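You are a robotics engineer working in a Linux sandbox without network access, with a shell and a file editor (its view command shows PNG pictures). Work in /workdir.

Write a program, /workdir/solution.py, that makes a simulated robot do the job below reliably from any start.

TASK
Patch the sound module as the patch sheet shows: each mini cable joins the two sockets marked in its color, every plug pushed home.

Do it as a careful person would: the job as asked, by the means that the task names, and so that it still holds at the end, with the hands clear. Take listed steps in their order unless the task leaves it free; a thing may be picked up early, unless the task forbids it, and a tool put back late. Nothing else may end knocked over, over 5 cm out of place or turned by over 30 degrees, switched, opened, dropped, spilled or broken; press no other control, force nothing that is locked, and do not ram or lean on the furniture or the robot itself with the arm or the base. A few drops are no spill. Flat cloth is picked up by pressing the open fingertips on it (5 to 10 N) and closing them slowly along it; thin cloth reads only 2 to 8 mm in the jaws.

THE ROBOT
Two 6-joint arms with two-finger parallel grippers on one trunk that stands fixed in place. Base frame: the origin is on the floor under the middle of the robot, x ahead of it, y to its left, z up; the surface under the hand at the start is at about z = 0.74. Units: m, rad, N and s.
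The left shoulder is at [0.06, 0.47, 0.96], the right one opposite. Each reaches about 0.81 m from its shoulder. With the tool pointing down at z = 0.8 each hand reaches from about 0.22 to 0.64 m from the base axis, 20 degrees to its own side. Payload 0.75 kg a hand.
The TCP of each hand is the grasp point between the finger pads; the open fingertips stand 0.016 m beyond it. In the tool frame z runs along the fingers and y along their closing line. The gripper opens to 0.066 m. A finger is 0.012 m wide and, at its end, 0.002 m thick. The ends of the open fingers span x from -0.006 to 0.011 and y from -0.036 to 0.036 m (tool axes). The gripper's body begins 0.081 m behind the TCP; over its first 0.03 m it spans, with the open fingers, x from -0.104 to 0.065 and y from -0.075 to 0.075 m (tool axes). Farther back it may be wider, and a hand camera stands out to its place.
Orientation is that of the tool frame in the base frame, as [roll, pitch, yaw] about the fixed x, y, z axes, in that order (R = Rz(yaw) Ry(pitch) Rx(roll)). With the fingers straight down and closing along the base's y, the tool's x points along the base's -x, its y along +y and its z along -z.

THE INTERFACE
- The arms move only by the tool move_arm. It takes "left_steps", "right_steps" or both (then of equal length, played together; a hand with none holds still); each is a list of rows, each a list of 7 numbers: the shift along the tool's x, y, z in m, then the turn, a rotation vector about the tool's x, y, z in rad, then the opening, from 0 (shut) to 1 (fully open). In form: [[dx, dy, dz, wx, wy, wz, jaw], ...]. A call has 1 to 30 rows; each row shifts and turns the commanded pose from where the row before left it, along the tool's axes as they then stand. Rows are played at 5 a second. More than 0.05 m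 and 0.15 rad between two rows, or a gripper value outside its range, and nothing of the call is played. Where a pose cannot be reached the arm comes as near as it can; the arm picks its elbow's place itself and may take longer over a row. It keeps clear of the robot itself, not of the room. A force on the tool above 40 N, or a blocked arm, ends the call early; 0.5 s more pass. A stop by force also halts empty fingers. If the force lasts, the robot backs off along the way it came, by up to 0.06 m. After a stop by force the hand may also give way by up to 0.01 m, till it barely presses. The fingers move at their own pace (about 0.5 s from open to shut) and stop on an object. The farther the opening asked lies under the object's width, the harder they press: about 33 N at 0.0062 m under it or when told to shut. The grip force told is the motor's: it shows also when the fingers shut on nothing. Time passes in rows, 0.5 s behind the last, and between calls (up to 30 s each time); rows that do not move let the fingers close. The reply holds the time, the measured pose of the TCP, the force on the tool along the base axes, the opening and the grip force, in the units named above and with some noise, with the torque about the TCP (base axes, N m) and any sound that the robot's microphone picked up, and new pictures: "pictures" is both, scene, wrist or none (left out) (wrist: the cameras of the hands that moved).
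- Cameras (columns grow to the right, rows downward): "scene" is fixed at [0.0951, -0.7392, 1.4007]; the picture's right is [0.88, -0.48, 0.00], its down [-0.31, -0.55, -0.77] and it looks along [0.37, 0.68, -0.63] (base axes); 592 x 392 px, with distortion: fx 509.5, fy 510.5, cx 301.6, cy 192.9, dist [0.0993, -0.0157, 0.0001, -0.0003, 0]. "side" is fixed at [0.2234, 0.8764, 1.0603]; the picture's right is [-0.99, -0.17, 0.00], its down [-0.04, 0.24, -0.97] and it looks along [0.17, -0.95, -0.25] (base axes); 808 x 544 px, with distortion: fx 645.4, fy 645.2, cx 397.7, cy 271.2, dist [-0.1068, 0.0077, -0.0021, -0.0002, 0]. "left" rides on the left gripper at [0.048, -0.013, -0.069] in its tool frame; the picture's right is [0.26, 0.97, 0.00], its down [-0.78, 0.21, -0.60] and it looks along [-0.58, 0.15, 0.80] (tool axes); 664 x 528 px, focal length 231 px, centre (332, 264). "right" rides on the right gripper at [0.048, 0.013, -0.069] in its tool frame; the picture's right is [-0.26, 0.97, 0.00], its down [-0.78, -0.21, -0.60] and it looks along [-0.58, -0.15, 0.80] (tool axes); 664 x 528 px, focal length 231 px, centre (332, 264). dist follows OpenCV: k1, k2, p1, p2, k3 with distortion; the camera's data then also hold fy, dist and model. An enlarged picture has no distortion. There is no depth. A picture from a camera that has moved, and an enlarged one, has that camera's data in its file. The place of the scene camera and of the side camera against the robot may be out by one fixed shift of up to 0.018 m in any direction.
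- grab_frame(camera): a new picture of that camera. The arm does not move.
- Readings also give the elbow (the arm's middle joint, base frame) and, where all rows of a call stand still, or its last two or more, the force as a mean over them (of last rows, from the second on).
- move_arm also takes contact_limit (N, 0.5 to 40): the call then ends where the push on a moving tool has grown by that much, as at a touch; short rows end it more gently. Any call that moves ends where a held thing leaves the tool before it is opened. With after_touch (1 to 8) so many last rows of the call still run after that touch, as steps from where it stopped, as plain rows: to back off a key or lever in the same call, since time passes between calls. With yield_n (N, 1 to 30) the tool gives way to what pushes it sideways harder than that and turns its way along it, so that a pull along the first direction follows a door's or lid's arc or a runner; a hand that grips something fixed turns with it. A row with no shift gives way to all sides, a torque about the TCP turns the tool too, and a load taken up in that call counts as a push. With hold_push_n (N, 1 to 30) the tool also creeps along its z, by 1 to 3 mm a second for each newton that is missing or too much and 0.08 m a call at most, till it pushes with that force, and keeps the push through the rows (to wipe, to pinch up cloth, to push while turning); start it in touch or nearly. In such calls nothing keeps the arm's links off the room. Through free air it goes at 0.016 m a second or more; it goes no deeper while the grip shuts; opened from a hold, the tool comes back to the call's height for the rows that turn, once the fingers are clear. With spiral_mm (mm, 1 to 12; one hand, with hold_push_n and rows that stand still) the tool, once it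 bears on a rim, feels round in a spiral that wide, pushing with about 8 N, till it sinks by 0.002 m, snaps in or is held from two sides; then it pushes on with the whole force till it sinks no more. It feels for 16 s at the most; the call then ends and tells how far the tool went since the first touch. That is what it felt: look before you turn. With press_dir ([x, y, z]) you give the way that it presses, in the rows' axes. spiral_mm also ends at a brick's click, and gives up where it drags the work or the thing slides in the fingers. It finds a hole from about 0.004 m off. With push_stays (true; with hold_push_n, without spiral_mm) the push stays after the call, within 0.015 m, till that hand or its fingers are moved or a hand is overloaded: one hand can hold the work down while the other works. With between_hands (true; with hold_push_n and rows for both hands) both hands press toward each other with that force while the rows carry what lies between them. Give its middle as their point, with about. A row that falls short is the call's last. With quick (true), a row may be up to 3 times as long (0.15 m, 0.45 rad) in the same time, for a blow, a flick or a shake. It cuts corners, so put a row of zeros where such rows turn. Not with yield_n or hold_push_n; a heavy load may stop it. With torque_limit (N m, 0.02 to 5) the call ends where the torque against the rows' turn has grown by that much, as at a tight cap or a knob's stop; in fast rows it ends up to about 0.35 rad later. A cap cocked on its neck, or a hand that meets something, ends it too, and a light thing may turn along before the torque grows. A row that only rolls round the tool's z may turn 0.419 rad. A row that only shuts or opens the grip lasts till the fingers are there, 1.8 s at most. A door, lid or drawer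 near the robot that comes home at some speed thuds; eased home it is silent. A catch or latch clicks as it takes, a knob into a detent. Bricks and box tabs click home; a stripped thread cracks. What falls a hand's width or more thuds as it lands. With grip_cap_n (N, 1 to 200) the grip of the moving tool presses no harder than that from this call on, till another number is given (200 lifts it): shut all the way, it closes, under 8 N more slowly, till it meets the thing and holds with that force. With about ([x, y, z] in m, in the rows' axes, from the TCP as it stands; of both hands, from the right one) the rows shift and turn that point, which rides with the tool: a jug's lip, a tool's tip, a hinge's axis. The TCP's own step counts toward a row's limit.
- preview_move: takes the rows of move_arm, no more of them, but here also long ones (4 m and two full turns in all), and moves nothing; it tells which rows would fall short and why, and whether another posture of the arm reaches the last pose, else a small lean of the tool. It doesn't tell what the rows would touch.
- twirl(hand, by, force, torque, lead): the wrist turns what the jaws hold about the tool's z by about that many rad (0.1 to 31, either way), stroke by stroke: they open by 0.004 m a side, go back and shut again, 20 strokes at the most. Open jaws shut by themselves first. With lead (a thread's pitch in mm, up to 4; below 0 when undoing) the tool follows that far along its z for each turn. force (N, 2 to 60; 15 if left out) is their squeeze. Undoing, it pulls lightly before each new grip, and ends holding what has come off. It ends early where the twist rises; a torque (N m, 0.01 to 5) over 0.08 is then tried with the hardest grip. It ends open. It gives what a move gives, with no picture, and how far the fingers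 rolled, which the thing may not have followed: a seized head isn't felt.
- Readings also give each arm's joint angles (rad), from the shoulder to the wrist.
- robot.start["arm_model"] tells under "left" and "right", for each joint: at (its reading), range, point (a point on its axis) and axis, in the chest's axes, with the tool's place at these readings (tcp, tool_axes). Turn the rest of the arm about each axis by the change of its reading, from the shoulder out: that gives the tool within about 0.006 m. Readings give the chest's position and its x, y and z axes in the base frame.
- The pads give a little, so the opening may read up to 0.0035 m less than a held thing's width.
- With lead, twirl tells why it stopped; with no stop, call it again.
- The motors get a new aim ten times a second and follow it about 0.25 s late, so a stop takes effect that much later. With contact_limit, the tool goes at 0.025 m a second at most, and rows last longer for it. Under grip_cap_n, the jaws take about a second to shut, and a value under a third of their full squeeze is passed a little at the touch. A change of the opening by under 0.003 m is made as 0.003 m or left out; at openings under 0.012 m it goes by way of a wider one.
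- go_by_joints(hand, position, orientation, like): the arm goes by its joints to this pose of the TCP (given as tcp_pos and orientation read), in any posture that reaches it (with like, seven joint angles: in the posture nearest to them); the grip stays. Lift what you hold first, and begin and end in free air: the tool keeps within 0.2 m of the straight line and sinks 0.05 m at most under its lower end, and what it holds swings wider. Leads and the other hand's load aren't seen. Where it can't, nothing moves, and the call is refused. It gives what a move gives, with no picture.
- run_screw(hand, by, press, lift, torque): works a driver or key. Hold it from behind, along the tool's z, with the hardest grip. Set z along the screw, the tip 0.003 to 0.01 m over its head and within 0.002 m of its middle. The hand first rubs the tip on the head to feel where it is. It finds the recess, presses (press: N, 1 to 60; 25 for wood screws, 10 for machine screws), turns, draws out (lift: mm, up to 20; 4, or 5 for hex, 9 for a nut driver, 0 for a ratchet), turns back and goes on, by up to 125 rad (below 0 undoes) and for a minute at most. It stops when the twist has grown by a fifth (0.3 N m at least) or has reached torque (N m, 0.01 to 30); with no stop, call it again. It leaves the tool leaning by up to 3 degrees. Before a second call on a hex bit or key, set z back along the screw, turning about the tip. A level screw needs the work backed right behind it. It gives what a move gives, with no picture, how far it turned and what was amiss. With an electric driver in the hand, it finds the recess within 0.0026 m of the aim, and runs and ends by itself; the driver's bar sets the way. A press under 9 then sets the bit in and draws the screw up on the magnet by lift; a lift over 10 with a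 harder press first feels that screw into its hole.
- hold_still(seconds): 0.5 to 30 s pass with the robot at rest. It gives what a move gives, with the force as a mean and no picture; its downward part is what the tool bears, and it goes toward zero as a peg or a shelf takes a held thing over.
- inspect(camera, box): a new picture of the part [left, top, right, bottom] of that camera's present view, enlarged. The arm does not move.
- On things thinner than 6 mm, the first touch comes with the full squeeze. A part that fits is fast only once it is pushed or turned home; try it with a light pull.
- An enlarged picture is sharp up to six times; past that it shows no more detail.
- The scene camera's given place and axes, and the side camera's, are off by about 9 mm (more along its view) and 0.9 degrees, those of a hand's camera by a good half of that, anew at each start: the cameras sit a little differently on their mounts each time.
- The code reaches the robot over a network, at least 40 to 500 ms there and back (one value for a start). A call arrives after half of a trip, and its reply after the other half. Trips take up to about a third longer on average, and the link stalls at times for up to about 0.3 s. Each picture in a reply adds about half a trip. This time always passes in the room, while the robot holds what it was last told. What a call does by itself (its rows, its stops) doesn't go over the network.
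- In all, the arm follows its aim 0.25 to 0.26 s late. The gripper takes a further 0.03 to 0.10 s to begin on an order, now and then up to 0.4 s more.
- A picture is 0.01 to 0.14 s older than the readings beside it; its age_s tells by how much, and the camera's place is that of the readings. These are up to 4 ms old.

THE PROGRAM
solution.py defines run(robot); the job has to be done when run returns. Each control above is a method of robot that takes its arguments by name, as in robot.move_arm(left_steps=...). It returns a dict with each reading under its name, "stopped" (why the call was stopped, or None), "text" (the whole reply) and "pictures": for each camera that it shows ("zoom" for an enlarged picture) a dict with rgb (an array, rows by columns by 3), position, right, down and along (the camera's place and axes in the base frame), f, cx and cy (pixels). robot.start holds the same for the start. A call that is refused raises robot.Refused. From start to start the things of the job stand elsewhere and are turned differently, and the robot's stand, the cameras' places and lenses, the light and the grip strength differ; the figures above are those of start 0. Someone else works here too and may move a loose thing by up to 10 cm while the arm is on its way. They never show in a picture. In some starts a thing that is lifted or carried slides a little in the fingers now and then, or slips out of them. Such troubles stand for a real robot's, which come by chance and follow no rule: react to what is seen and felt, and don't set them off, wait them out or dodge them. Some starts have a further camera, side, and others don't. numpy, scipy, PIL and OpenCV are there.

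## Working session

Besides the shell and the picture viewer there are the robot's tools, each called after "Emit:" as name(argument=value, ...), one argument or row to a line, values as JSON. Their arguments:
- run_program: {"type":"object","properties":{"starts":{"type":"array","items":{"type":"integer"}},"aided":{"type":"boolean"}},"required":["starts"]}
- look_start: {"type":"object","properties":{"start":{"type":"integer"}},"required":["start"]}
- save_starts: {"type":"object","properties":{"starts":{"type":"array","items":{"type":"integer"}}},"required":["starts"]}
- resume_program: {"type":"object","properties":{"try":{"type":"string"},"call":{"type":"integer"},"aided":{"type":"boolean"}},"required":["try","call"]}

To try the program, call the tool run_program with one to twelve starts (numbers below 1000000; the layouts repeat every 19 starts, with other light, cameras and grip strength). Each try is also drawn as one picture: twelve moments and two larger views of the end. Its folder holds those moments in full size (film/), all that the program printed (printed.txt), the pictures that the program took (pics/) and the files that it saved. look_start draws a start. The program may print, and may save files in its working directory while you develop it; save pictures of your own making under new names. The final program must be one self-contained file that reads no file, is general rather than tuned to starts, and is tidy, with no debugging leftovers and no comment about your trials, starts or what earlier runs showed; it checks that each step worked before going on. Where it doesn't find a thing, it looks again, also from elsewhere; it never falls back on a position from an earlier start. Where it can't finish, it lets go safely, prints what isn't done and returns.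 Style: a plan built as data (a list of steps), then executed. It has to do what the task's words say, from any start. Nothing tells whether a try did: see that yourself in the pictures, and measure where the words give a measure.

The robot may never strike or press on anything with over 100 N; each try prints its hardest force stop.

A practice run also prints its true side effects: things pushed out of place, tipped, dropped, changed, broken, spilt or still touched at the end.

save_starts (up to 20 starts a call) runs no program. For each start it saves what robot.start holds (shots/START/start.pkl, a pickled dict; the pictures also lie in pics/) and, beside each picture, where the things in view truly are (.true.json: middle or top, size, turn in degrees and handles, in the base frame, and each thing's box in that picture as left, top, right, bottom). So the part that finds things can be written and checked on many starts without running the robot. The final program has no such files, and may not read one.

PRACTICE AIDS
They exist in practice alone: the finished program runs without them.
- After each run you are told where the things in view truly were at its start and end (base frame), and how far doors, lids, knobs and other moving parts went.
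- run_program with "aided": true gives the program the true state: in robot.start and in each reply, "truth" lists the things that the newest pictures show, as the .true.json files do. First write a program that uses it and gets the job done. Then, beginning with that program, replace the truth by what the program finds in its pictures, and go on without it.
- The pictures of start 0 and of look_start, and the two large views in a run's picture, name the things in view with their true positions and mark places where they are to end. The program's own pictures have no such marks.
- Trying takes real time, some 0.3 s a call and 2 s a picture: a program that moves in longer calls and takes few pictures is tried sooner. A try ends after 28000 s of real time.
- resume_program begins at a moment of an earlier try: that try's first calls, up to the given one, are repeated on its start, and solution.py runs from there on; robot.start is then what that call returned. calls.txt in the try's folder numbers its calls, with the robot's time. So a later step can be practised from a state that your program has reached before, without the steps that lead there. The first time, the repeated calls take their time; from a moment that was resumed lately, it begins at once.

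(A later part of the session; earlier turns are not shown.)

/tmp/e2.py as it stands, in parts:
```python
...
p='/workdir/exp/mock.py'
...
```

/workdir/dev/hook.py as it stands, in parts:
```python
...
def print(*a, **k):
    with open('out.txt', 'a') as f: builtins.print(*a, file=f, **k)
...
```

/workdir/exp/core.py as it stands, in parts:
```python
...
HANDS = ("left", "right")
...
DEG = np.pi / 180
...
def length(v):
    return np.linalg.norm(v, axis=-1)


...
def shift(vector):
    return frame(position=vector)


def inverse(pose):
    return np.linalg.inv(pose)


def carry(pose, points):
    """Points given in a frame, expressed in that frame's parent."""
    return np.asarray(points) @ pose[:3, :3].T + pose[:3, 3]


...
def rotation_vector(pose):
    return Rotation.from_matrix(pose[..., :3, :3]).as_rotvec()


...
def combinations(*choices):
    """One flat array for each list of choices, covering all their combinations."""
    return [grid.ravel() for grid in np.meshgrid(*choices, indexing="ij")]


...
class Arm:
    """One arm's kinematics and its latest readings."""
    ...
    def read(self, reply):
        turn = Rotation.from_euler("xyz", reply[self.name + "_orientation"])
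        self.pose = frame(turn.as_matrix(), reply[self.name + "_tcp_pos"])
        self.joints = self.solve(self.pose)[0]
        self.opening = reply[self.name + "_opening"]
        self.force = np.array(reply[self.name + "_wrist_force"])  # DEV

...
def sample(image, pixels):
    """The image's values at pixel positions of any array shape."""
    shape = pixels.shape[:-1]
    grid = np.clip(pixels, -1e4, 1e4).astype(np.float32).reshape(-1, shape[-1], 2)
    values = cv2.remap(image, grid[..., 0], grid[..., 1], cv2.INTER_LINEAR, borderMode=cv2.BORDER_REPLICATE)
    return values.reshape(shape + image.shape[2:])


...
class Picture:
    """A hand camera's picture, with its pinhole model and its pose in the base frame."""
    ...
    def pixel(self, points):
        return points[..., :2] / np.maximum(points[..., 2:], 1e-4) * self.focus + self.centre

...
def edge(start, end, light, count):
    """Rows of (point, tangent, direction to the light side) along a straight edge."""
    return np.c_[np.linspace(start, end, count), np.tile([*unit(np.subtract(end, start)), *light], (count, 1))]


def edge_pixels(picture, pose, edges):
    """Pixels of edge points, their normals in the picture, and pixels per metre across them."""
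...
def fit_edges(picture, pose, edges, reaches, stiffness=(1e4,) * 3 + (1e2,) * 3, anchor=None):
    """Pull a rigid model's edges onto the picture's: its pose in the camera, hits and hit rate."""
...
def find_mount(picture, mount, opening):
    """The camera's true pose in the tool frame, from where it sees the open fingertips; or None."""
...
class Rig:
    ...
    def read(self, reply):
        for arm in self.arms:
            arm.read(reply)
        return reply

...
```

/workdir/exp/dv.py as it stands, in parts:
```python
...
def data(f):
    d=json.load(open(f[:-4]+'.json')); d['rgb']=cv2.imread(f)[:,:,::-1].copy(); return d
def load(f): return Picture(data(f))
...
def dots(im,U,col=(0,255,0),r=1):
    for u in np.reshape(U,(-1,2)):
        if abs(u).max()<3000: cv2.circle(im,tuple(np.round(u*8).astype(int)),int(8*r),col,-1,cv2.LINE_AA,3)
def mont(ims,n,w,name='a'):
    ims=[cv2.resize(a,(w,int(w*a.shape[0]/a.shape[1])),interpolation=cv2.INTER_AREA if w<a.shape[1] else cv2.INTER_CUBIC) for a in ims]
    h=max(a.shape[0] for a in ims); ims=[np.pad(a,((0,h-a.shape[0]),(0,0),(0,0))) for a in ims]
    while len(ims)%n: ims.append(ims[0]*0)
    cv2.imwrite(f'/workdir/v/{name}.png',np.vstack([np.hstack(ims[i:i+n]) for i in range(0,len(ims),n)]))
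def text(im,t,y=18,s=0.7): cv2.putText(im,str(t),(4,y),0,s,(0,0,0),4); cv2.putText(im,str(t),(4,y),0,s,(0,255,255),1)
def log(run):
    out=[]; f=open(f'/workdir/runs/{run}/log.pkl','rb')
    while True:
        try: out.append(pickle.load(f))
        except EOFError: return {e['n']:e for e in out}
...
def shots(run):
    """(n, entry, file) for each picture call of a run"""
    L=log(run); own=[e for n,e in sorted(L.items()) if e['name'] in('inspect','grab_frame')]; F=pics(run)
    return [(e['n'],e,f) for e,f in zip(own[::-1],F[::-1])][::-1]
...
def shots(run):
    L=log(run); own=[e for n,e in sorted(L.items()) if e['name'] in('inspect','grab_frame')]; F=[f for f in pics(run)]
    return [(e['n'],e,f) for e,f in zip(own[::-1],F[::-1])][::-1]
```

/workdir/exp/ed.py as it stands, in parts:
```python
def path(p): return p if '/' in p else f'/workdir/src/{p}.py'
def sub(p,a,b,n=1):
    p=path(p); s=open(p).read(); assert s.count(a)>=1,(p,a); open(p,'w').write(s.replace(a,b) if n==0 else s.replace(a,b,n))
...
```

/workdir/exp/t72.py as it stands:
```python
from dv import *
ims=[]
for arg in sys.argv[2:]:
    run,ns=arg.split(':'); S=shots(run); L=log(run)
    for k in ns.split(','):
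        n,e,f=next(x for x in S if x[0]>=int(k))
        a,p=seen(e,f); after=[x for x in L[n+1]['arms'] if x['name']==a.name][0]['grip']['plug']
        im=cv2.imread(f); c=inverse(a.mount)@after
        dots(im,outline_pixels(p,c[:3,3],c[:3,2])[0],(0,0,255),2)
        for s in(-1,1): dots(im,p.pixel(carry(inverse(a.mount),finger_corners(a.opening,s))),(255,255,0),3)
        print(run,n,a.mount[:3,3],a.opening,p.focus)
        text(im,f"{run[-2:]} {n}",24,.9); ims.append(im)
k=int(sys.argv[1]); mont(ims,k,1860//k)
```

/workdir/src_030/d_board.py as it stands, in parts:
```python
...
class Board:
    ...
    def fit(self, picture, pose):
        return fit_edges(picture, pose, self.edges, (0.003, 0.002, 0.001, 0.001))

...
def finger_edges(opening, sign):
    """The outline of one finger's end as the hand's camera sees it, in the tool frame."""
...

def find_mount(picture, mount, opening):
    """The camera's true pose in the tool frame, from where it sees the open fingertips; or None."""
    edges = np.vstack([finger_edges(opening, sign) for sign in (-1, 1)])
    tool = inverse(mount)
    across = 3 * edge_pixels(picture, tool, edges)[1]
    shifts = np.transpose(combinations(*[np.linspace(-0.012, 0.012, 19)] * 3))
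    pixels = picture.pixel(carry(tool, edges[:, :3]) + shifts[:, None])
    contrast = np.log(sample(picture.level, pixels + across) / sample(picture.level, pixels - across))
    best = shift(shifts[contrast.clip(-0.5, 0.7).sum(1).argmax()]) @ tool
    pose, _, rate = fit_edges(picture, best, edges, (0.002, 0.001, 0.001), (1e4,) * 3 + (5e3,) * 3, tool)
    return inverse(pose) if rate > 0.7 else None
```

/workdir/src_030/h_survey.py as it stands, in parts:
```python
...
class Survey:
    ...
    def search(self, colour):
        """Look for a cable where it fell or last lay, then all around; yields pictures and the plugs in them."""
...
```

View /workdir/v/a.png

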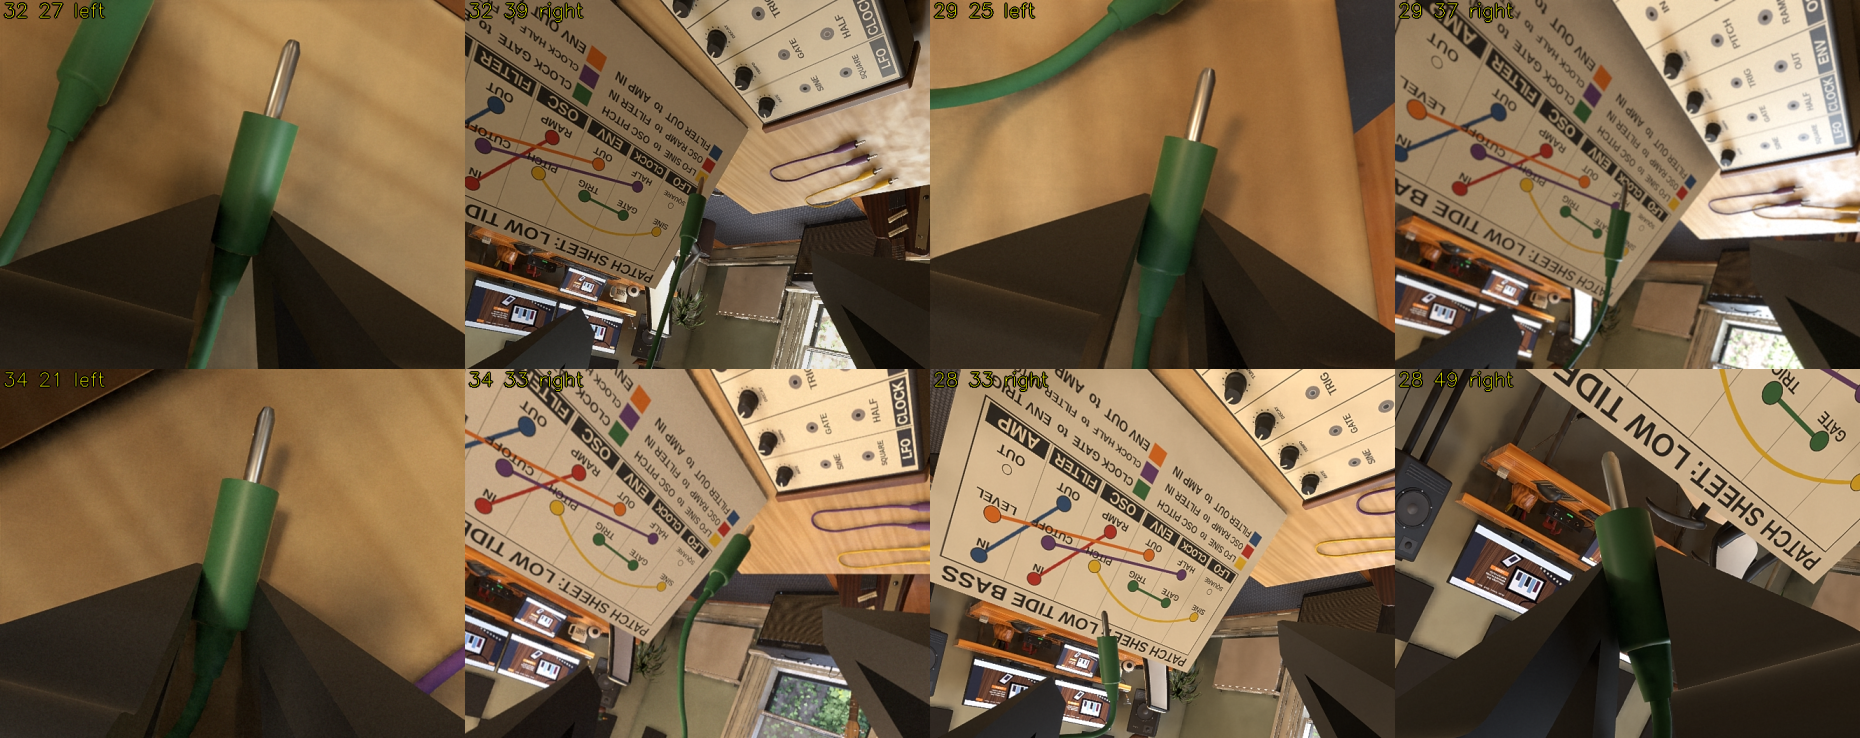

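```bash
cd /workdir/exp && cat > t73.py <<'E'
from dv import *
import re
for s in range(24,36):
    run=f'030_start{s}'; L=log(run); st=pickle.load(open(f'../runs/{run}/start.pkl','rb'))
    out=open(f'../runs/{run}/out.txt').read()
    for k,name in enumerate(HANDS):
        given=Arm(name,st).mount; found=L[max(L)]['arms'][k]['mount']
        m=re.search(r'swivel '+name+r'\n(?:.*\n)*?.*grip .*depth (\S+)',out)
        print(s,name[0],(given[:3,3]*1e3).round(1),(found[:3,3]*1e3).round(1),(rotation_vector(inverse(given)@found)/DEG).round(1),m and m[1])
E
python3 t73.py; sed -n 150,176p ../src/d_board.py; cat ../src/h_survey.py
```

```text
24 l [ 48.6 -13.5 -69.2] [ 50.7 -12.4 -71.8] [ 0.2 -0.2 -0.6] 3.5
24 r [ 48.1  11.7 -70.3] [ 50.2  11.1 -66.1] [0.1 0.4 0.3] None
25 l [ 47.7 -11.6 -69.2] [ 51.3 -13.8 -67.9] [ 0.2 -0.4 -0.8] 3.1
25 r [ 48.5  13.3 -70.3] [ 51.    7.2 -69.4] [ 0.3 -0.  -0.1] None
26 l [ 48.6 -13.2 -69.1] [ 52.1 -13.6 -77.6] [-0.  -0.3 -0.5] 3.9
26 r [ 48.1  12.2 -69.8] [ 50.   11.7 -75.1] [-0.   0.4  0.7] 0.6
27 l [ 51.1 -13.  -67.2] [ 44.9 -13.3 -75.3] [-0.1 -0.3 -0.1] 3.0
27 r [ 48.2  12.6 -69.8] [ 42.4  13.3 -66.2] [-0.4  0.6  0.4] 4.8
28 l [ 46.8 -12.3 -69.2] [ 44.9 -13.6 -61.7] [ 0.2 -0.3 -0.3] 3.1
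28 r [ 47.1  13.3 -70.3] [ 50.3  15.6 -72.5] [0.  0.4 0.8] 3.2
29 l [ 48.4 -12.8 -69.3] [ 44.9  -8.  -61.8] [-0.2 -0.5  0.9] -6.0
29 r [ 48.6  12.1 -70.2] [ 42.7  10.1 -63.6] [-0.1  0.5  0.8] 3.5
30 l [ 48.5 -13.7 -69.2] [ 46.6  -4.  -66.2] [ 0.1  0.2 -0.7] 4.5
30 r [ 47.5  12.  -70. ] [ 46.    7.9 -71. ] [-0.1  0.5  0.2] None
31 l [ 47.8 -11.8 -69.3] [ 40.1 -11.5 -61.9] [ 0.  -0.6 -0.7] 3.8
31 r [ 48.1  13.3 -70. ] [ 49.9  11.6 -69. ] [0.2 0.5 0.5] 3.8
32 l [ 46.8 -12.4 -68.8] [ 45.1 -10.6 -62.2] [ 0.  -0.4  0.4] -4.5
32 r [ 47.6  13.4 -70. ] [ 49.8  13.3 -69.2] [0.2 0.4 0.7] 2.4
33 l [ 48.7 -12.9 -68.6] [ 53.8 -18.3 -79. ] [ 0.  -0.3 -0.8] 3.8
33 r [ 48.5  12.2 -70.1] [ 47.3  12.4 -68. ] [-0.   0.5  1. ] 2.4
34 l [ 48.6 -12.5 -69.1] [ 47.3  -9.4 -67.8] [-0.  -0.4 -0.3] 0.1
34 r [ 48.1  12.6 -69.9] [ 48.3   8.7 -70.6] [0.1 0.2 0.6] 3.5
35 l [ 47.  -12.9 -69.1] [ 42.7 -11.3 -63.2] [ 0.  -0.5 -0.5] 4.1
35 r [ 47.3  13.3 -70.3] [ 53.3  16.6 -72.1] [0.1 0.3 0.9] 4.1
            return max([fit for start in starts for fit in (self.fit(picture, start), self.settle(picture, start, pixels))], key=merit)

        best = best_of(starts)
        # The pattern repeats: where the guess is loose, the neighbouring readings must fit worse.
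        for _ in range(4 if spread > 0.02 else 0):
            rival = best_of([best[0] @ shift([*step, 0]) for step in [(0, 1), (0, -1), (1, 0), (-1, 0)] * self.pitch])
            if merit(rival) <= merit(best):
                break
            best = rival
        self.last = best  # DEV
        return best[0] if best[1] >= (70 if spread > 0.02 else 30) and best[2] >= 0.45 else None


PANEL = Board((0.046, 0.048), 0.0061, header=-0.0761, back=0.073, side=0.1485)
SHEET = Board((0.0472, 0.0622), 0.0085, header=-0.0747, back=0.064, side=0.188)


def finger_edges(opening, sign):
    """The outline of one finger's end as the hand's camera sees it, in the tool frame."""
    edges = np.vstack([edge((0.0008, 0, 0.016), (0.0075, 0, 0.016), Z, 6),
                       edge((-0.0013, 0, 0.014), (-0.0071, 0, -0.019), -X, 14),
                       edge((0.0117, -0.0012, 0.010), (0.0155, 0.0042, -0.006), X + Y, 10)])
    edges[:, 1] += opening / 2
    return edges * np.tile((1, sign, 1), 3)


def finger_corners(opening, sign):


# ------------------------------------------------------------- finding things

def levelled(camera, board, slope=0.0):
    """A board's pose in the base frame, with the tilt error of the camera's pose taken out."""
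    seen = camera @ board
    up = seen[:3, :3] @ (np.sin(slope), 0, np.cos(slope))
    return shift(camera[:3, 3]) @ frame(aligning(up, Z)) @ shift(-camera[:3, 3]) @ seen


# How a plug is searched for: how far it may be turned in its expected plane and tilted out of it, how much nearer
# it may be than that plane, and the least merit that convinces.
Search = collections.namedtuple("Search", "swing tilt scales merit")
LYING_ANYWHERE, LYING_NEAR = Search(np.pi, 0.12, (1, 1.2), 0.8), Search(36 * DEG, 0.04, (0.85, 1, 1.18), 0.74)
HANGING_ANYWHERE = Search(72 * DEG, 0.5, (0.5, 0.64, 0.8, 1, 1.25, 1.55), 0.76)
HANGING_NEAR = Search(36 * DEG, 0.4, (0.85, 1, 1.18), 0.84)


def plugs_in(picture, colour, plane, spread, search):
    """Plugs of a colour in a picture, as frames in the base frame, the most convincing first."""
    likeness, plane = picture.likeness(colour), inverse(picture.pose) @ plane
    fits = [fit_plug(picture, likeness, plug, view_ranges(plug, 0.2 * length(plug[:3, 3]), search.tilt))
            for plug in spot_plugs(picture, likeness, plane, spread, search.swing, search.scales)]
    plugs_in.last = fits  # DEV
    least = max([search.merit] + [merit - 0.2 for _, merit in fits])
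    return [picture.pose @ plug for plug, merit in sorted(fits, key=lambda fit: -fit[1]) if merit > least]


class Survey:
    """Finds the module, the sheet and the loose cables with the hands' cameras."""

    def __init__(self, rig):
        self.rig, self.world, self.arms = rig, rig.world, rig.arms
        self.lying = {}

    def view(self, arm, target, distance, pitch=0.0):
        """Joints that point the hand at a target from a distance, near the wished pitch."""
        turns, tilts, rolls, ways = combinations(np.arange(-90, 91, 15) * DEG, np.arange(-15, 46, 7.5) * DEG,
                                                 np.arange(-90, 91, 30) * DEG, distance * np.array([1, 1.2, 1.45]))
        poses = frame(attitude(turns, pitch + tilts, rolls), target) @ shift(np.outer(-ways, Z) - 0.02 * X)
        wished = attitude(0, pitch)
        costs = 3 * length(poses[:, :3, 2] - wished[:, 2]) + length(poses[:, :3, 0] - wished[:, 0]) + 2 * ways / distance
        return self.rig.cheapest(arm, poses, costs, "a view", room=0.06)

    def find_module(self):
        """Find the panel from above, and see where each camera sits on its hand."""
        guess, panels, unseen = shift((0.43, 0, PANEL_Z)), [], list(self.arms)
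        for pitch, x in ((8, 0.32), (-5, 0.3), (25, 0.34), (15, 0.26)):
            self.rig.route({arm: arm.solve(frame(attitude(0, pitch * DEG), (x, 0.13 * arm.side, 1.1)))[0]
                            for arm in self.arms})
            for arm in self.arms:
                picture = self.rig.look(arm)
                mount = find_mount(picture, arm.mount, arm.opening) if arm in unseen else None
                if mount is not None:
                    arm.mount = mount
                    unseen.remove(arm)
                camera = arm.pose @ arm.mount
                panel = PANEL.find(picture, inverse(camera) @ guess, 0.17)
                if panel is not None:
                    panels.append(levelled(camera, panel))
            if len(panels) >= 2 and not unseen:
                break
        if unseen or not panels or np.ptp(panels, axis=0)[:3, 3].max() > 0.06:
            raise Trouble("the module was not seen clearly")
        self.world.place_panel(panels)

    def read_sheet(self):
        """Find the sheet behind the module and read which sockets each colour joins."""
        guess = frame(about(Y, -SHEET_SLOPE), self.world.panel[:3, 3] + (0.22, 0, 0.135))
        self.world.sheet = guess @ shift(0.04 * Z)
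        for arm in sorted(self.arms, key=lambda arm: -arm.side * guess[1, 3]) * 2:
            other = self.rig.other(arm)
            self.rig.route({arm: self.view(arm, guess[:3, 3], 0.36, 60 * DEG), other: other.home})
            picture = self.rig.look(arm, guess[:3, 3] - 0.02 * Z, 0.46)
            sheet = SHEET.find(picture, inverse(picture.pose) @ guess, 0.13)
            if sheet is None:
                continue
            guess = levelled(picture.pose, sheet, SHEET_SLOPE)
            guess[2, 3] = TABLE_Z - SHEET_FOOT * np.sin(SHEET_SLOPE)
            self.world.sheet = guess
            discs = picture.pixel(carry(sheet, SHEET.dots[:, None] + 0.004 * about(Z, np.arange(6))[..., 0]))
            if not (picture.shows(discs) & picture.clear(discs)).all():
                continue
            shares = {colour: sample(picture.likeness(colour), discs).mean(1) for colour in COLOURS}
            wiring = {colour: [socket for socket, part in zip(SOCKETS, share) if part > 0.6]
                      for colour, share in shares.items() if share.max() > 0.6}
            if wiring and all(len(sockets) == 2 for sockets in wiring.values()):
                self.world.wiring = wiring
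                return
        raise Trouble("the patch sheet could not be read")

    def places(self):
        """Places to search: beside the module first, then all around it and on it."""
        return [carry(self.world.panel, (x, y, TABLE_Z - PANEL_Z))
                for x, y in ((-0.05, 0.3), (-0.05, -0.3), (-0.15, 0.2), (-0.15, -0.2), (-0.15, 0), (0.08, 0.27),
                             (0.08, -0.27), (-0.14, 0.42), (-0.14, -0.42), (0.03, 0.45), (0.03, -0.45), (0, 0.08), (0, -0.08))]

    def note_plugs(self, picture, colour, place, spread):
        """The loose plugs of a colour that lie around a place; remembers where they are."""
        plugs, eye = plugs_in(picture, colour, shift([*place[:2], TABLE_Z + 0.008]), spread, LYING_ANYWHERE), picture.pose[:3, 3]
        for socket in set(self.world.wiring[colour]) & set(self.world.entered):
            standing = self.world.socket(socket) + 0.015 * Z
            plugs = [plug for plug in plugs if length(np.cross(unit(on_axis(plug, PLUG_MIDDLE) - eye), standing - eye)) > 0.025]
        if plugs:
            self.lying[colour] = np.mean([on_axis(plug, PLUG_MIDDLE) for plug in plugs[:2]], 0)
        return plugs[:2]

    def find_cables(self):
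        """Look at the table on both sides of the module and note where the plugs lie."""
        places = dict(zip(self.arms, self.places()))
        self.rig.route({arm: self.view(arm, place, 0.3, 5 * DEG) for arm, place in places.items()})
        for arm, place in places.items():
            picture = self.rig.look(arm, place, 0.46)
            for colour in self.world.wiring:
                self.note_plugs(picture, colour, place, 0.24)

    def search(self, colour):
        """Look for a cable where it fell or last lay, then all around; yields pictures and the plugs in them."""
        known = [self.rig.dropped.pop(colour, None), self.lying.get(colour)]
        for place in [place for place in known if place is not None] + self.places():
            place = np.array([*place[:2], TABLE_Z])
            arm = min(self.arms, key=lambda arm: length(place - arm.shoulder))
            other = self.rig.other(arm)
            arm.jaw, other.jaw, arm.grip, other.grip = 1.0, 1.0, None, None
            self.rig.route({arm: self.view(arm, place, 0.22 if self.world.over_module(place, 0.03) else 0.15), other: other.home})
            picture = self.rig.look(arm, place, 0.26)
            plugs = self.note_plugs(picture, colour, place, 0.16)
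            if plugs:
                yield picture, plugs
```

```bash
cd /workdir/exp && python3 t72.py 3 030_start32:27,29 030_start29:25 030_start34:21 030_start28:20 030_start33:26 >/dev/null
```

```text
(no output)
```

View /workdir/v/a.png

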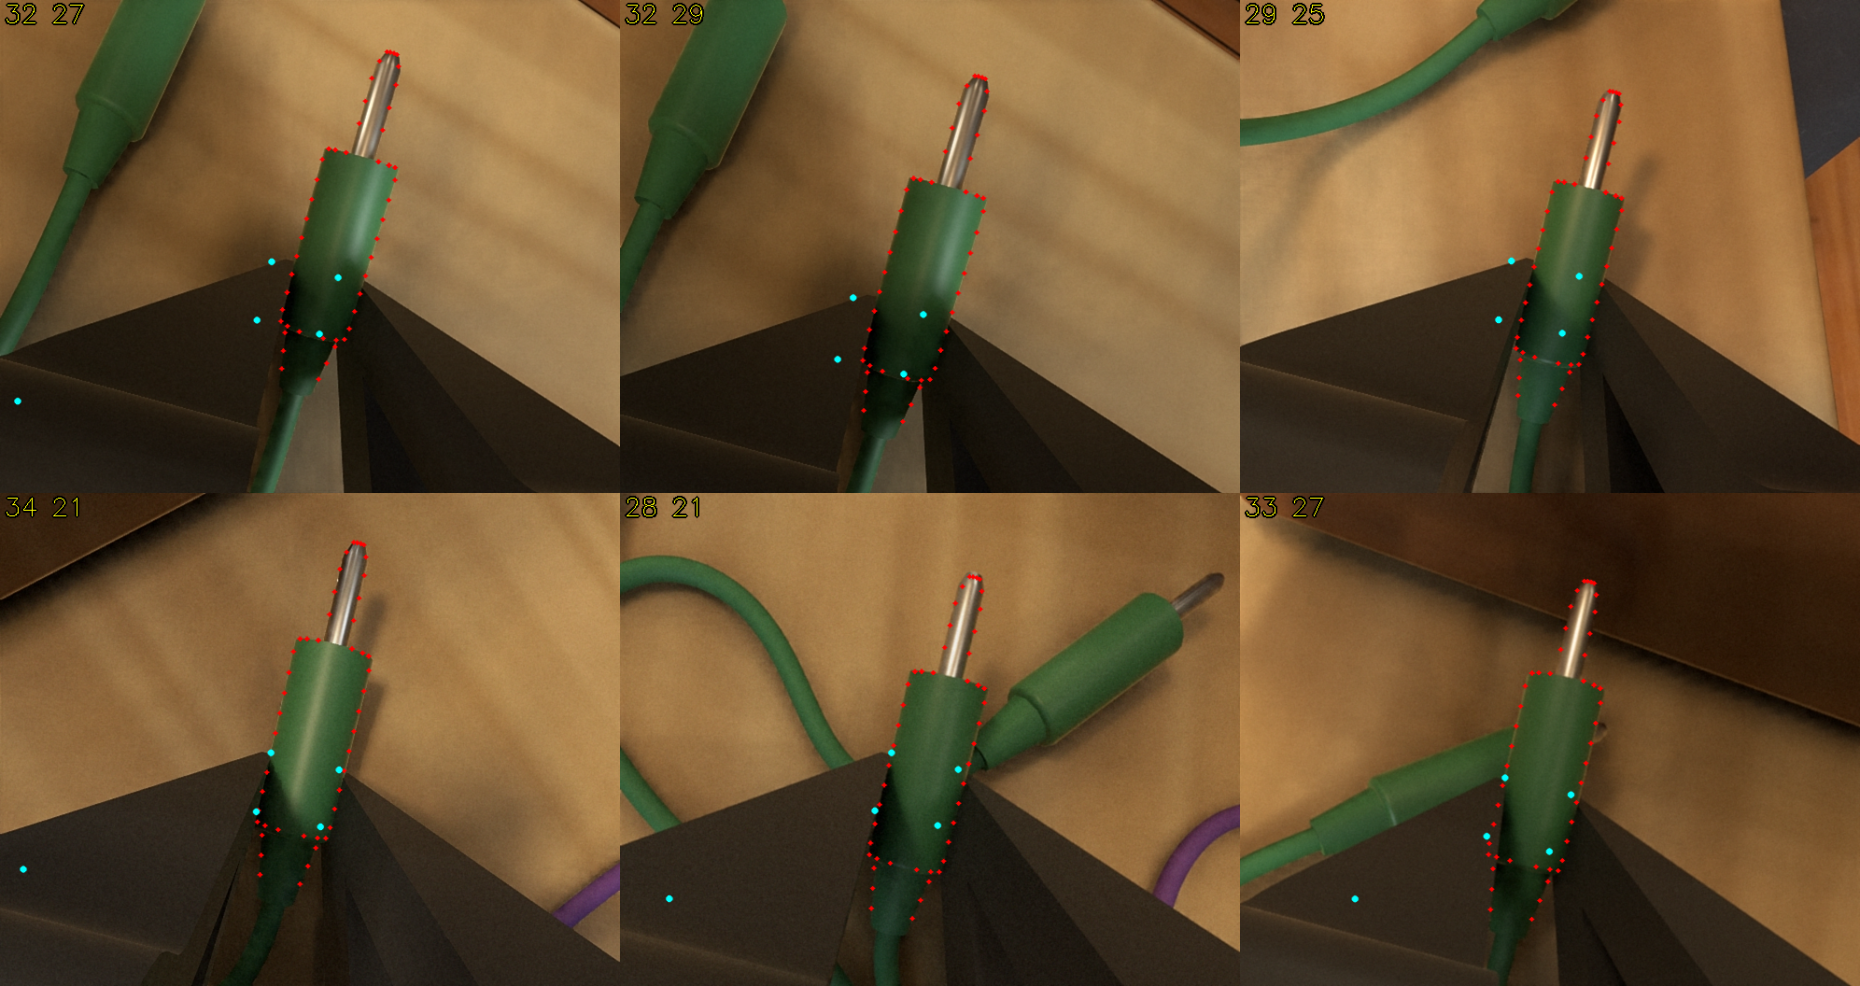

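```bash
cd /workdir/exp && sed -n 1,75p ../src/d_board.py; cat > t74.py <<'E'
from dv import *
ims=[]
for run,name in [('030_start29','left'),('030_start32','left'),('030_start34','left'),('030_start28','left')]:
    S=shots(run); L=log(run); n,e,f=next(x for x in S if x[1]['kw']['camera']==name)
    a=L[10]['arms'][HANDS.index(name)]; p=load(f); op=e['arms'][HANDS.index(name)]['opening']
    im=cv2.resize(cv2.imread(f),None,fx=4,fy=4,interpolation=cv2.INTER_CUBIC)
    im=(255*(im/255.)**.6).astype(np.uint8)
    E=np.vstack([finger_edges(op,s) for s in(-1,1)])
    dots(im,(p.pixel(carry(inverse(a['mount']),E[:,:3]))+.5)*4-.5,(0,0,255),2)
    im=im[4*190:4*400,4*140:4*540].copy(); text(im,run,30,1); ims.append(im)
mont(ims,2,930)
E
python3 t74.py
```

```text
# ------------------------------------------- the panel, the sheet, the fingers

TABLE_Z, PANEL_Z = 0.74, 0.785
SHEET_SLOPE, SHEET_FOOT, SHEET_TOP, SHEET_SIDE = 61 * DEG, -0.204, 0.097, 0.21
# Sockets as (row, column): row 0 is at the front, column 0 on the left.
SOCKETS = [(row, column) for row in range(3) for column in range(6) if row < 2 or column > 3]


def edge(start, end, light, count):
    """Rows of (point, tangent, direction to the light side) along a straight edge."""
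    return np.c_[np.linspace(start, end, count), np.tile([*unit(np.subtract(end, start)), *light], (count, 1))]


def edge_pixels(picture, pose, edges):
    """Pixels of edge points, their normals in the picture, and pixels per metre across them."""
    points, tangents, light = edges[:, :3], edges[:, 3:6], edges[:, 6:]
    seen = picture.pixel(carry(pose, points))
    across = unit((picture.pixel(carry(pose, points + 1e-4 * tangents)) - seen)[:, ::-1] * (1, -1))
    scale = ((picture.pixel(carry(pose, points + 1e-4 * light)) - seen) * across).sum(1) * 1e4
    return seen, across * np.sign(scale)[:, None], abs(scale)


def fit_edges(picture, pose, edges, reaches, stiffness=(1e4,) * 3 + (1e2,) * 3, anchor=None):
    """Pull a rigid model's edges onto the picture's: its pose in the camera, hits and hit rate."""
    offsets = np.linspace(-1, 1, 25)
    for reach in reaches:
        seen, across, scale = edge_pixels(picture, pose, edges)
        shown = picture.shows(seen, 4) & (carry(pose, edges[:, :3])[:, 2] > 0.02) & picture.clear(seen)
        if shown.sum() < 20:
            return pose, 0, 0
        points, seen, across = edges[shown, :3], seen[shown], across[shown]
        span = np.maximum(scale[shown] * reach, 2.5)
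        line = seen[:, None] + across[:, None] * np.outer(span, offsets)[..., None]
        light, dark = (sample(picture.level, line + sign * across[:, None]) for sign in (1, -1))
        rise = (light - dark) / light.mean(1, keepdims=True)
        offset, strength = peaks(rise * (1 - 0.4 * offsets ** 2), offsets)
        found, sharp = seen + across * (offset * span)[:, None], strength > 0.08
        for narrowing in 0.7 ** np.arange(6):
            placed = carry(pose, points)
            miss = ((found - picture.pixel(placed)) * across).sum(1)
            slope = picture.slope(placed, across)
            weight = sharp / (1 + (miss / np.maximum(0.4, 0.5 * span * narrowing)) ** 2) ** 2
            pose = stepped(pose, np.c_[slope, np.cross(placed, slope)], miss, weight, stiffness, anchor)
    hits = sharp & (abs(miss) < 0.8)
    return pose, hits.sum(), np.average(hits, weights=scale[shown].clip(1, 4000))


def stepped(pose, slopes, misses, weights, stiffness, anchor=None):
    """The pose after one least-squares step; a stiffness holds it toward the anchor."""
    drift = np.eye(4) if anchor is None else pose @ inverse(anchor)
    pull = slopes.T * weights
    step = np.linalg.solve(pull @ slopes + np.diag(stiffness),
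                           pull @ misses - stiffness * np.r_[drift[:3, 3], rotation_vector(drift)])
    return frame(rotation(step[3:]), step[:3]) @ pose


class Board:
    """A light, flat face with the sockets as dark dots, column lines, headers and a border.

    Its frame has x along the columns, y to the left and z out of the face.
    """

    def __init__(self, pitch, radius, header, back, side):
        self.pitch, self.radius = np.array(pitch), radius
        self.dots = np.array([[(r - 1) * pitch[0], (2.5 - c) * pitch[1], 0] for r, c in SOCKETS])
        turns = about(Z, np.arange(16) * np.pi / 8)
        edges = [np.c_[dot + radius * turns[..., 0], turns[..., 1], turns[..., 0]] for dot in self.dots]
        front, rear = header + 0.004, back - 0.005
        for sign in (-1, 1):
            for y in np.arange(-2, 3) * pitch[1] + sign * 0.0004:
                edges.append(edge((front, y, 0), (rear, y, 0), sign * Y, 10))
            edges.append(edge((front, sign * side, 0), (rear, sign * side, 0), -sign * Y, 20))
        for y in (np.arange(6) - 2.5) * pitch[1]:
            edges.append(edge((header, y - 0.4 * pitch[1], 0), (header, y + 0.4 * pitch[1], 0), X, 8))
```

View /workdir/v/a.png

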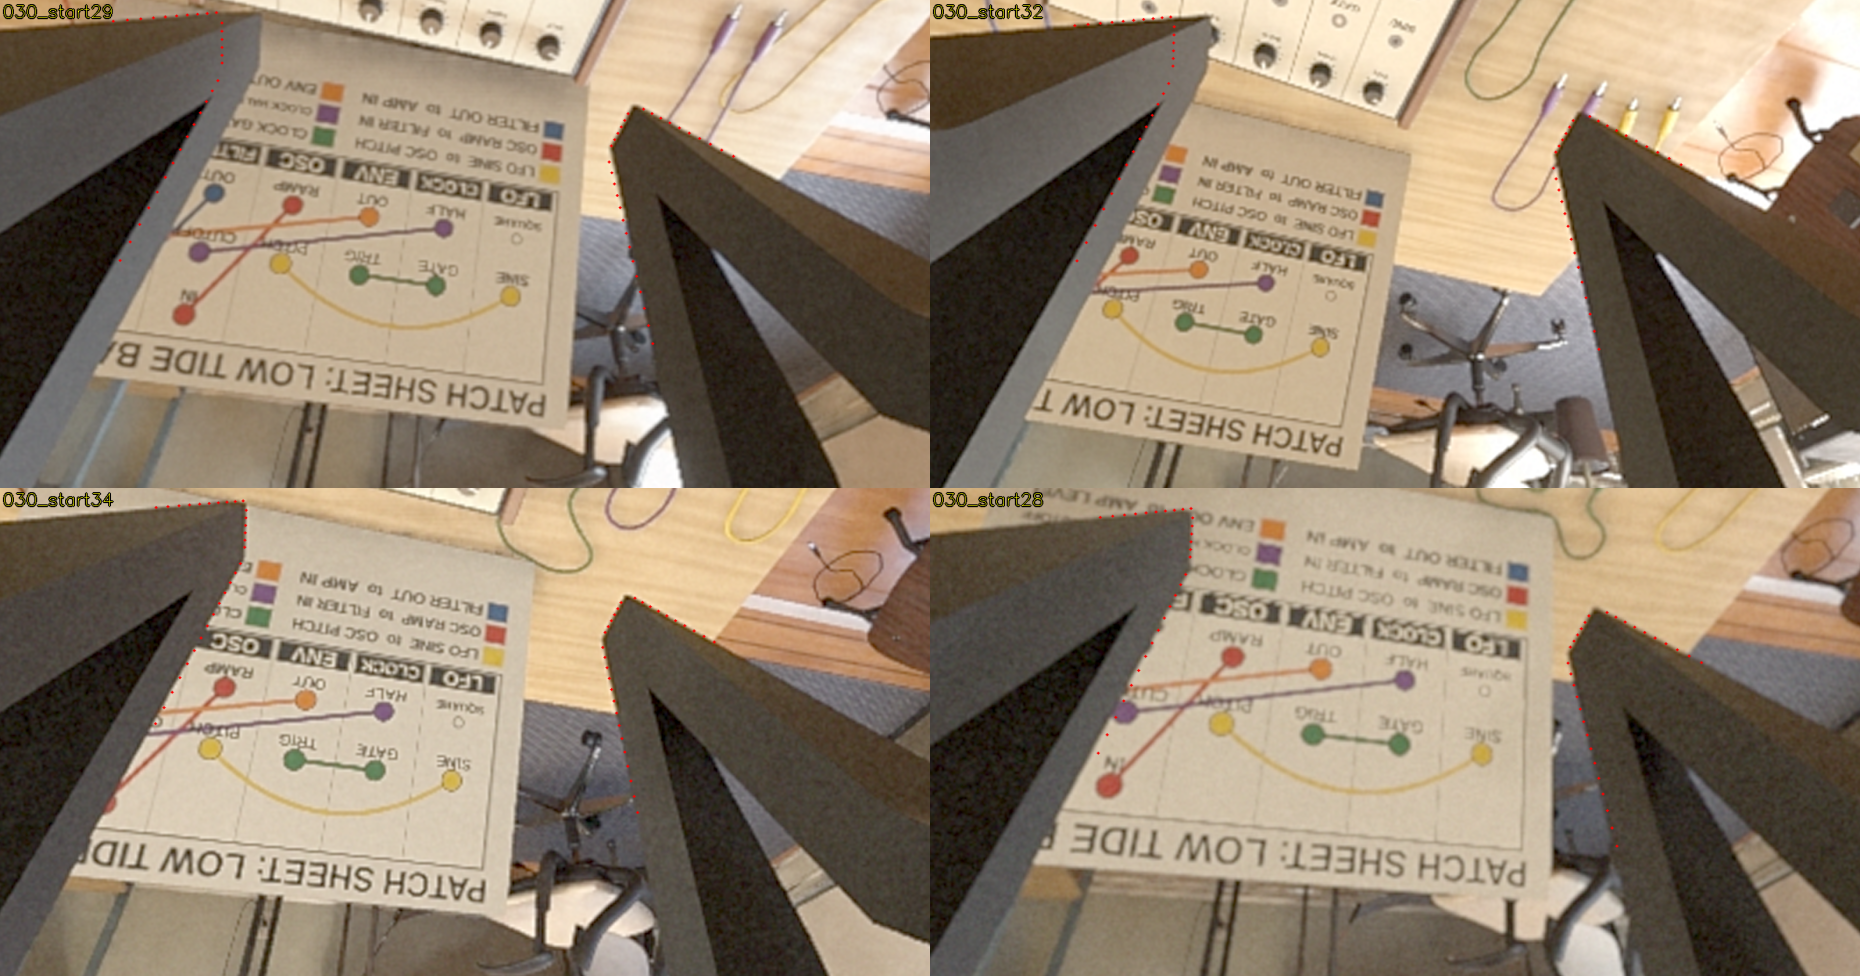

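```bash
cd /workdir/exp && cat > t75.py <<'E'
from dv import *
import core
D=[]
for run in sorted(os.path.basename(d) for d in glob.glob('/workdir/runs/0[23]*_start*')) if (os:=__import__('os')) else []:
    if run<'028': continue
    try: st=pickle.load(open(f'../runs/{run}/start.pkl','rb')); S=shots(run)
    except Exception as x: continue
    for name in HANDS:
        n,e,f=next(x for x in S if x[1]['kw']['camera']==name); arm=Arm(name,st)
        D.append((run,name,arm.mount,arm.opening,st['pictures'][name],e['arms'][HANDS.index(name)]['opening'],data(f)))
pickle.dump(D,open('mounts.pkl','wb')); print(len(D))
E
python3 t75.py; cat > t76.py <<'E'
from dv import *
D=pickle.load(open('mounts.pkl','rb'))
def finger_edges(opening, sign):
    edges = np.vstack([edge((0.0008, 0, 0.016), (0.0075, 0, 0.016), Z, 10),
                       edge((-0.0013, 0, 0.014), (-0.0062, 0, -0.014), -X, 12),
                       edge((0.0117, -0.0012, 0.010), (0.0155, 0.0042, -0.006), X + Y, 10)])
    edges[:, 1] += opening / 2
    return edges * np.tile((1, sign, 1), 3)
def fm(picture, mount, opening):
    edges = np.vstack([finger_edges(opening, sign) for sign in (-1, 1)])
    tool = inverse(mount)
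    across = 2.5 * edge_pixels(picture, tool, edges)[1]
    shifts = np.transpose(combinations(*[np.linspace(-0.014, 0.014, 25)] * 3))
    pixels = picture.pixel(carry(tool, edges[:, :3]) + shifts[:, None])
    contrast = np.log(sample(picture.level, pixels + across) / sample(picture.level, pixels - across))
    best = shift(shifts[np.tanh(contrast/.3).sum(1).argmax()]) @ tool
    pose, _, rate = fit_edges(picture, best, edges, (0.0012, 0.001, 0.001), (1e4,) * 3 + (5e3,) * 3, tool)
    return inverse(pose), rate
import core
errs=[]
for run,name,m,o1,p1,o2,p2 in D:
    p1,p2=Picture(p1),Picture(p2)
    (a,ra),(b,rb)=fm(p1,m,o1),fm(p2,m,o2); old=find_mount(p2,m,o2); d=length(a[:3,3]-b[:3,3]); errs.append(d)
    do=np.nan if old is None else length(old[:3,3]-b[:3,3])
    if d>.001 or not do<.001 or min(ra,rb)<.85: print(run,name,((a-b)[:3,3]*1e3).round(1),round(ra,2),round(rb,2),'old',round(do*1e3,1))
print(np.percentile(errs,[50,90])*1e3)
E
python3 t76.py
```

```text
72
028_start11 left [0.1 0.  0.1] 0.95 0.83 old 0.3
028_start11 right [ 0.4  0.  -0.8] 0.71 0.8 old 0.3
028_start7 right [-0.2  0.2  1.2] 0.61 0.98 old 0.2
029_start14 left [-1.9  2.9  7.2] 0.74 0.99 old 0.2
029_start17 left [0.1 0.1 0.1] 0.94 0.82 old 0.6
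029_start19 right [-0.  -0.3  0.1] 0.98 0.82 old 0.2
029_start21 right [-0.  -0.2  0.1] 0.85 0.91 old 0.5
030_start26 right [-0.1 -0.1 -0.2] 0.82 0.97 old 0.2
030_start28 right [-0.  -0.2 -0.2] 0.91 0.83 old 0.3
030_start29 left [0.  0.4 0. ] 0.98 0.83 old 8.8
030_start31 left [ 0.1 -0.1 -0. ] 0.8 0.89 old 0.3
030_start32 left [ 1.8 -3.1 -6.8] 0.98 0.84 old 0.6
[0.2089 0.4067]
```

```bash
cd /workdir && cat exp/ed.py && python3 - <<'E'
import sys; sys.path.insert(0,'exp')
from ed import *
sub('src/d_board.py','''Z, 6),
                       edge((-0.0013, 0, 0.014), (-0.0071, 0, -0.019), -X, 14),''','''Z, 10),
                       edge((-0.0013, 0, 0.014), (-0.0062, 0, -0.014), -X, 12),''')
s=open('src/d_board.py').read()
s=s[:s.index('def find_mount')]+'''def find_mount(pictures, mount, opening):
    """The camera's true pose in the tool frame, from where it sees the open fingertips before various backgrounds; or None."""
    edges = np.vstack([finger_edges(opening, sign) for sign in (-1, 1)])
    tool = inverse(mount)
    across = 2.5 * edge_pixels(pictures[0], tool, edges)[1]
    shifts = np.transpose(combinations(*[np.linspace(-0.014, 0.014, 25)] * 3))
    pixels = pictures[0].pixel(carry(tool, edges[:, :3]) + shifts[:, None])
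    contrasts = np.log([sample(picture.level, pixels + across) / sample(picture.level, pixels - across) for picture in pictures])
    best = shift(shifts[np.tanh(contrasts / 0.3).sum((0, 2)).argmax()]) @ tool
    pose, _, rate = max((fit_edges(picture, best, edges, (0.0012, 0.001, 0.001), (1e4,) * 3 + (5e3,) * 3, tool)
                         for picture in pictures), key=lambda fit: fit[2])
    return inverse(pose) if rate > 0.75 else None
'''
open('src/d_board.py','w').write(s)
sub('src/h_survey.py','find_mount(picture, arm.mount, arm.opening)','find_mount([picture, arm.lens], arm.mount, arm.opening)')
E
python3 build.py; cd exp; cat > t77.py <<'E'
from dv import *
D=pickle.load(open('mounts.pkl','rb')); R=[]
for run,name,m,o1,p1,o2,p2 in D:
    p1,p2=Picture(p1),Picture(p2); t=time.time()
    a=find_mount([p2,p1],m,o2); old=log(run)[10]['arms'][HANDS.index(name)]['mount']
    if a is None or length((a-old)[:3,3])>.0007: print(run,name,None if a is None else ((a-old)[:3,3]*1e3).round(1))
    R.append((a-old)[:3,3])
print(np.median(R,0)*1e3,time.time()-t)
E
python3 t77.py
```

```text
def path(p): return p if '/' in p else f'/workdir/src/{p}.py'
def sub(p,a,b,n=1):
    p=path(p); s=open(p).read(); assert s.count(a)>=1,(p,a); open(p,'w').write(s.replace(a,b) if n==0 else s.replace(a,b,n))
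def between(p,a,b,new):
    p=path(p); s=open(p).read(); i=s.index(a); j=s.index(b,i) if b else len(s); open(p,'w').write(s[:i]+new+s[j:])
029_start12 right [ 0.2  0.7 -0.1]
029_start13 left [ 0.1 -0.8 -0.2]
030_start26 right [ 0.8  0.1 -2.7]
030_start29 left [ 1.9 -3.5 -7.6]
030_start32 left [ 1.8 -3.6 -7.2]
[-0.055  -0.0386 -0.0004] 0.0626823902130127
```

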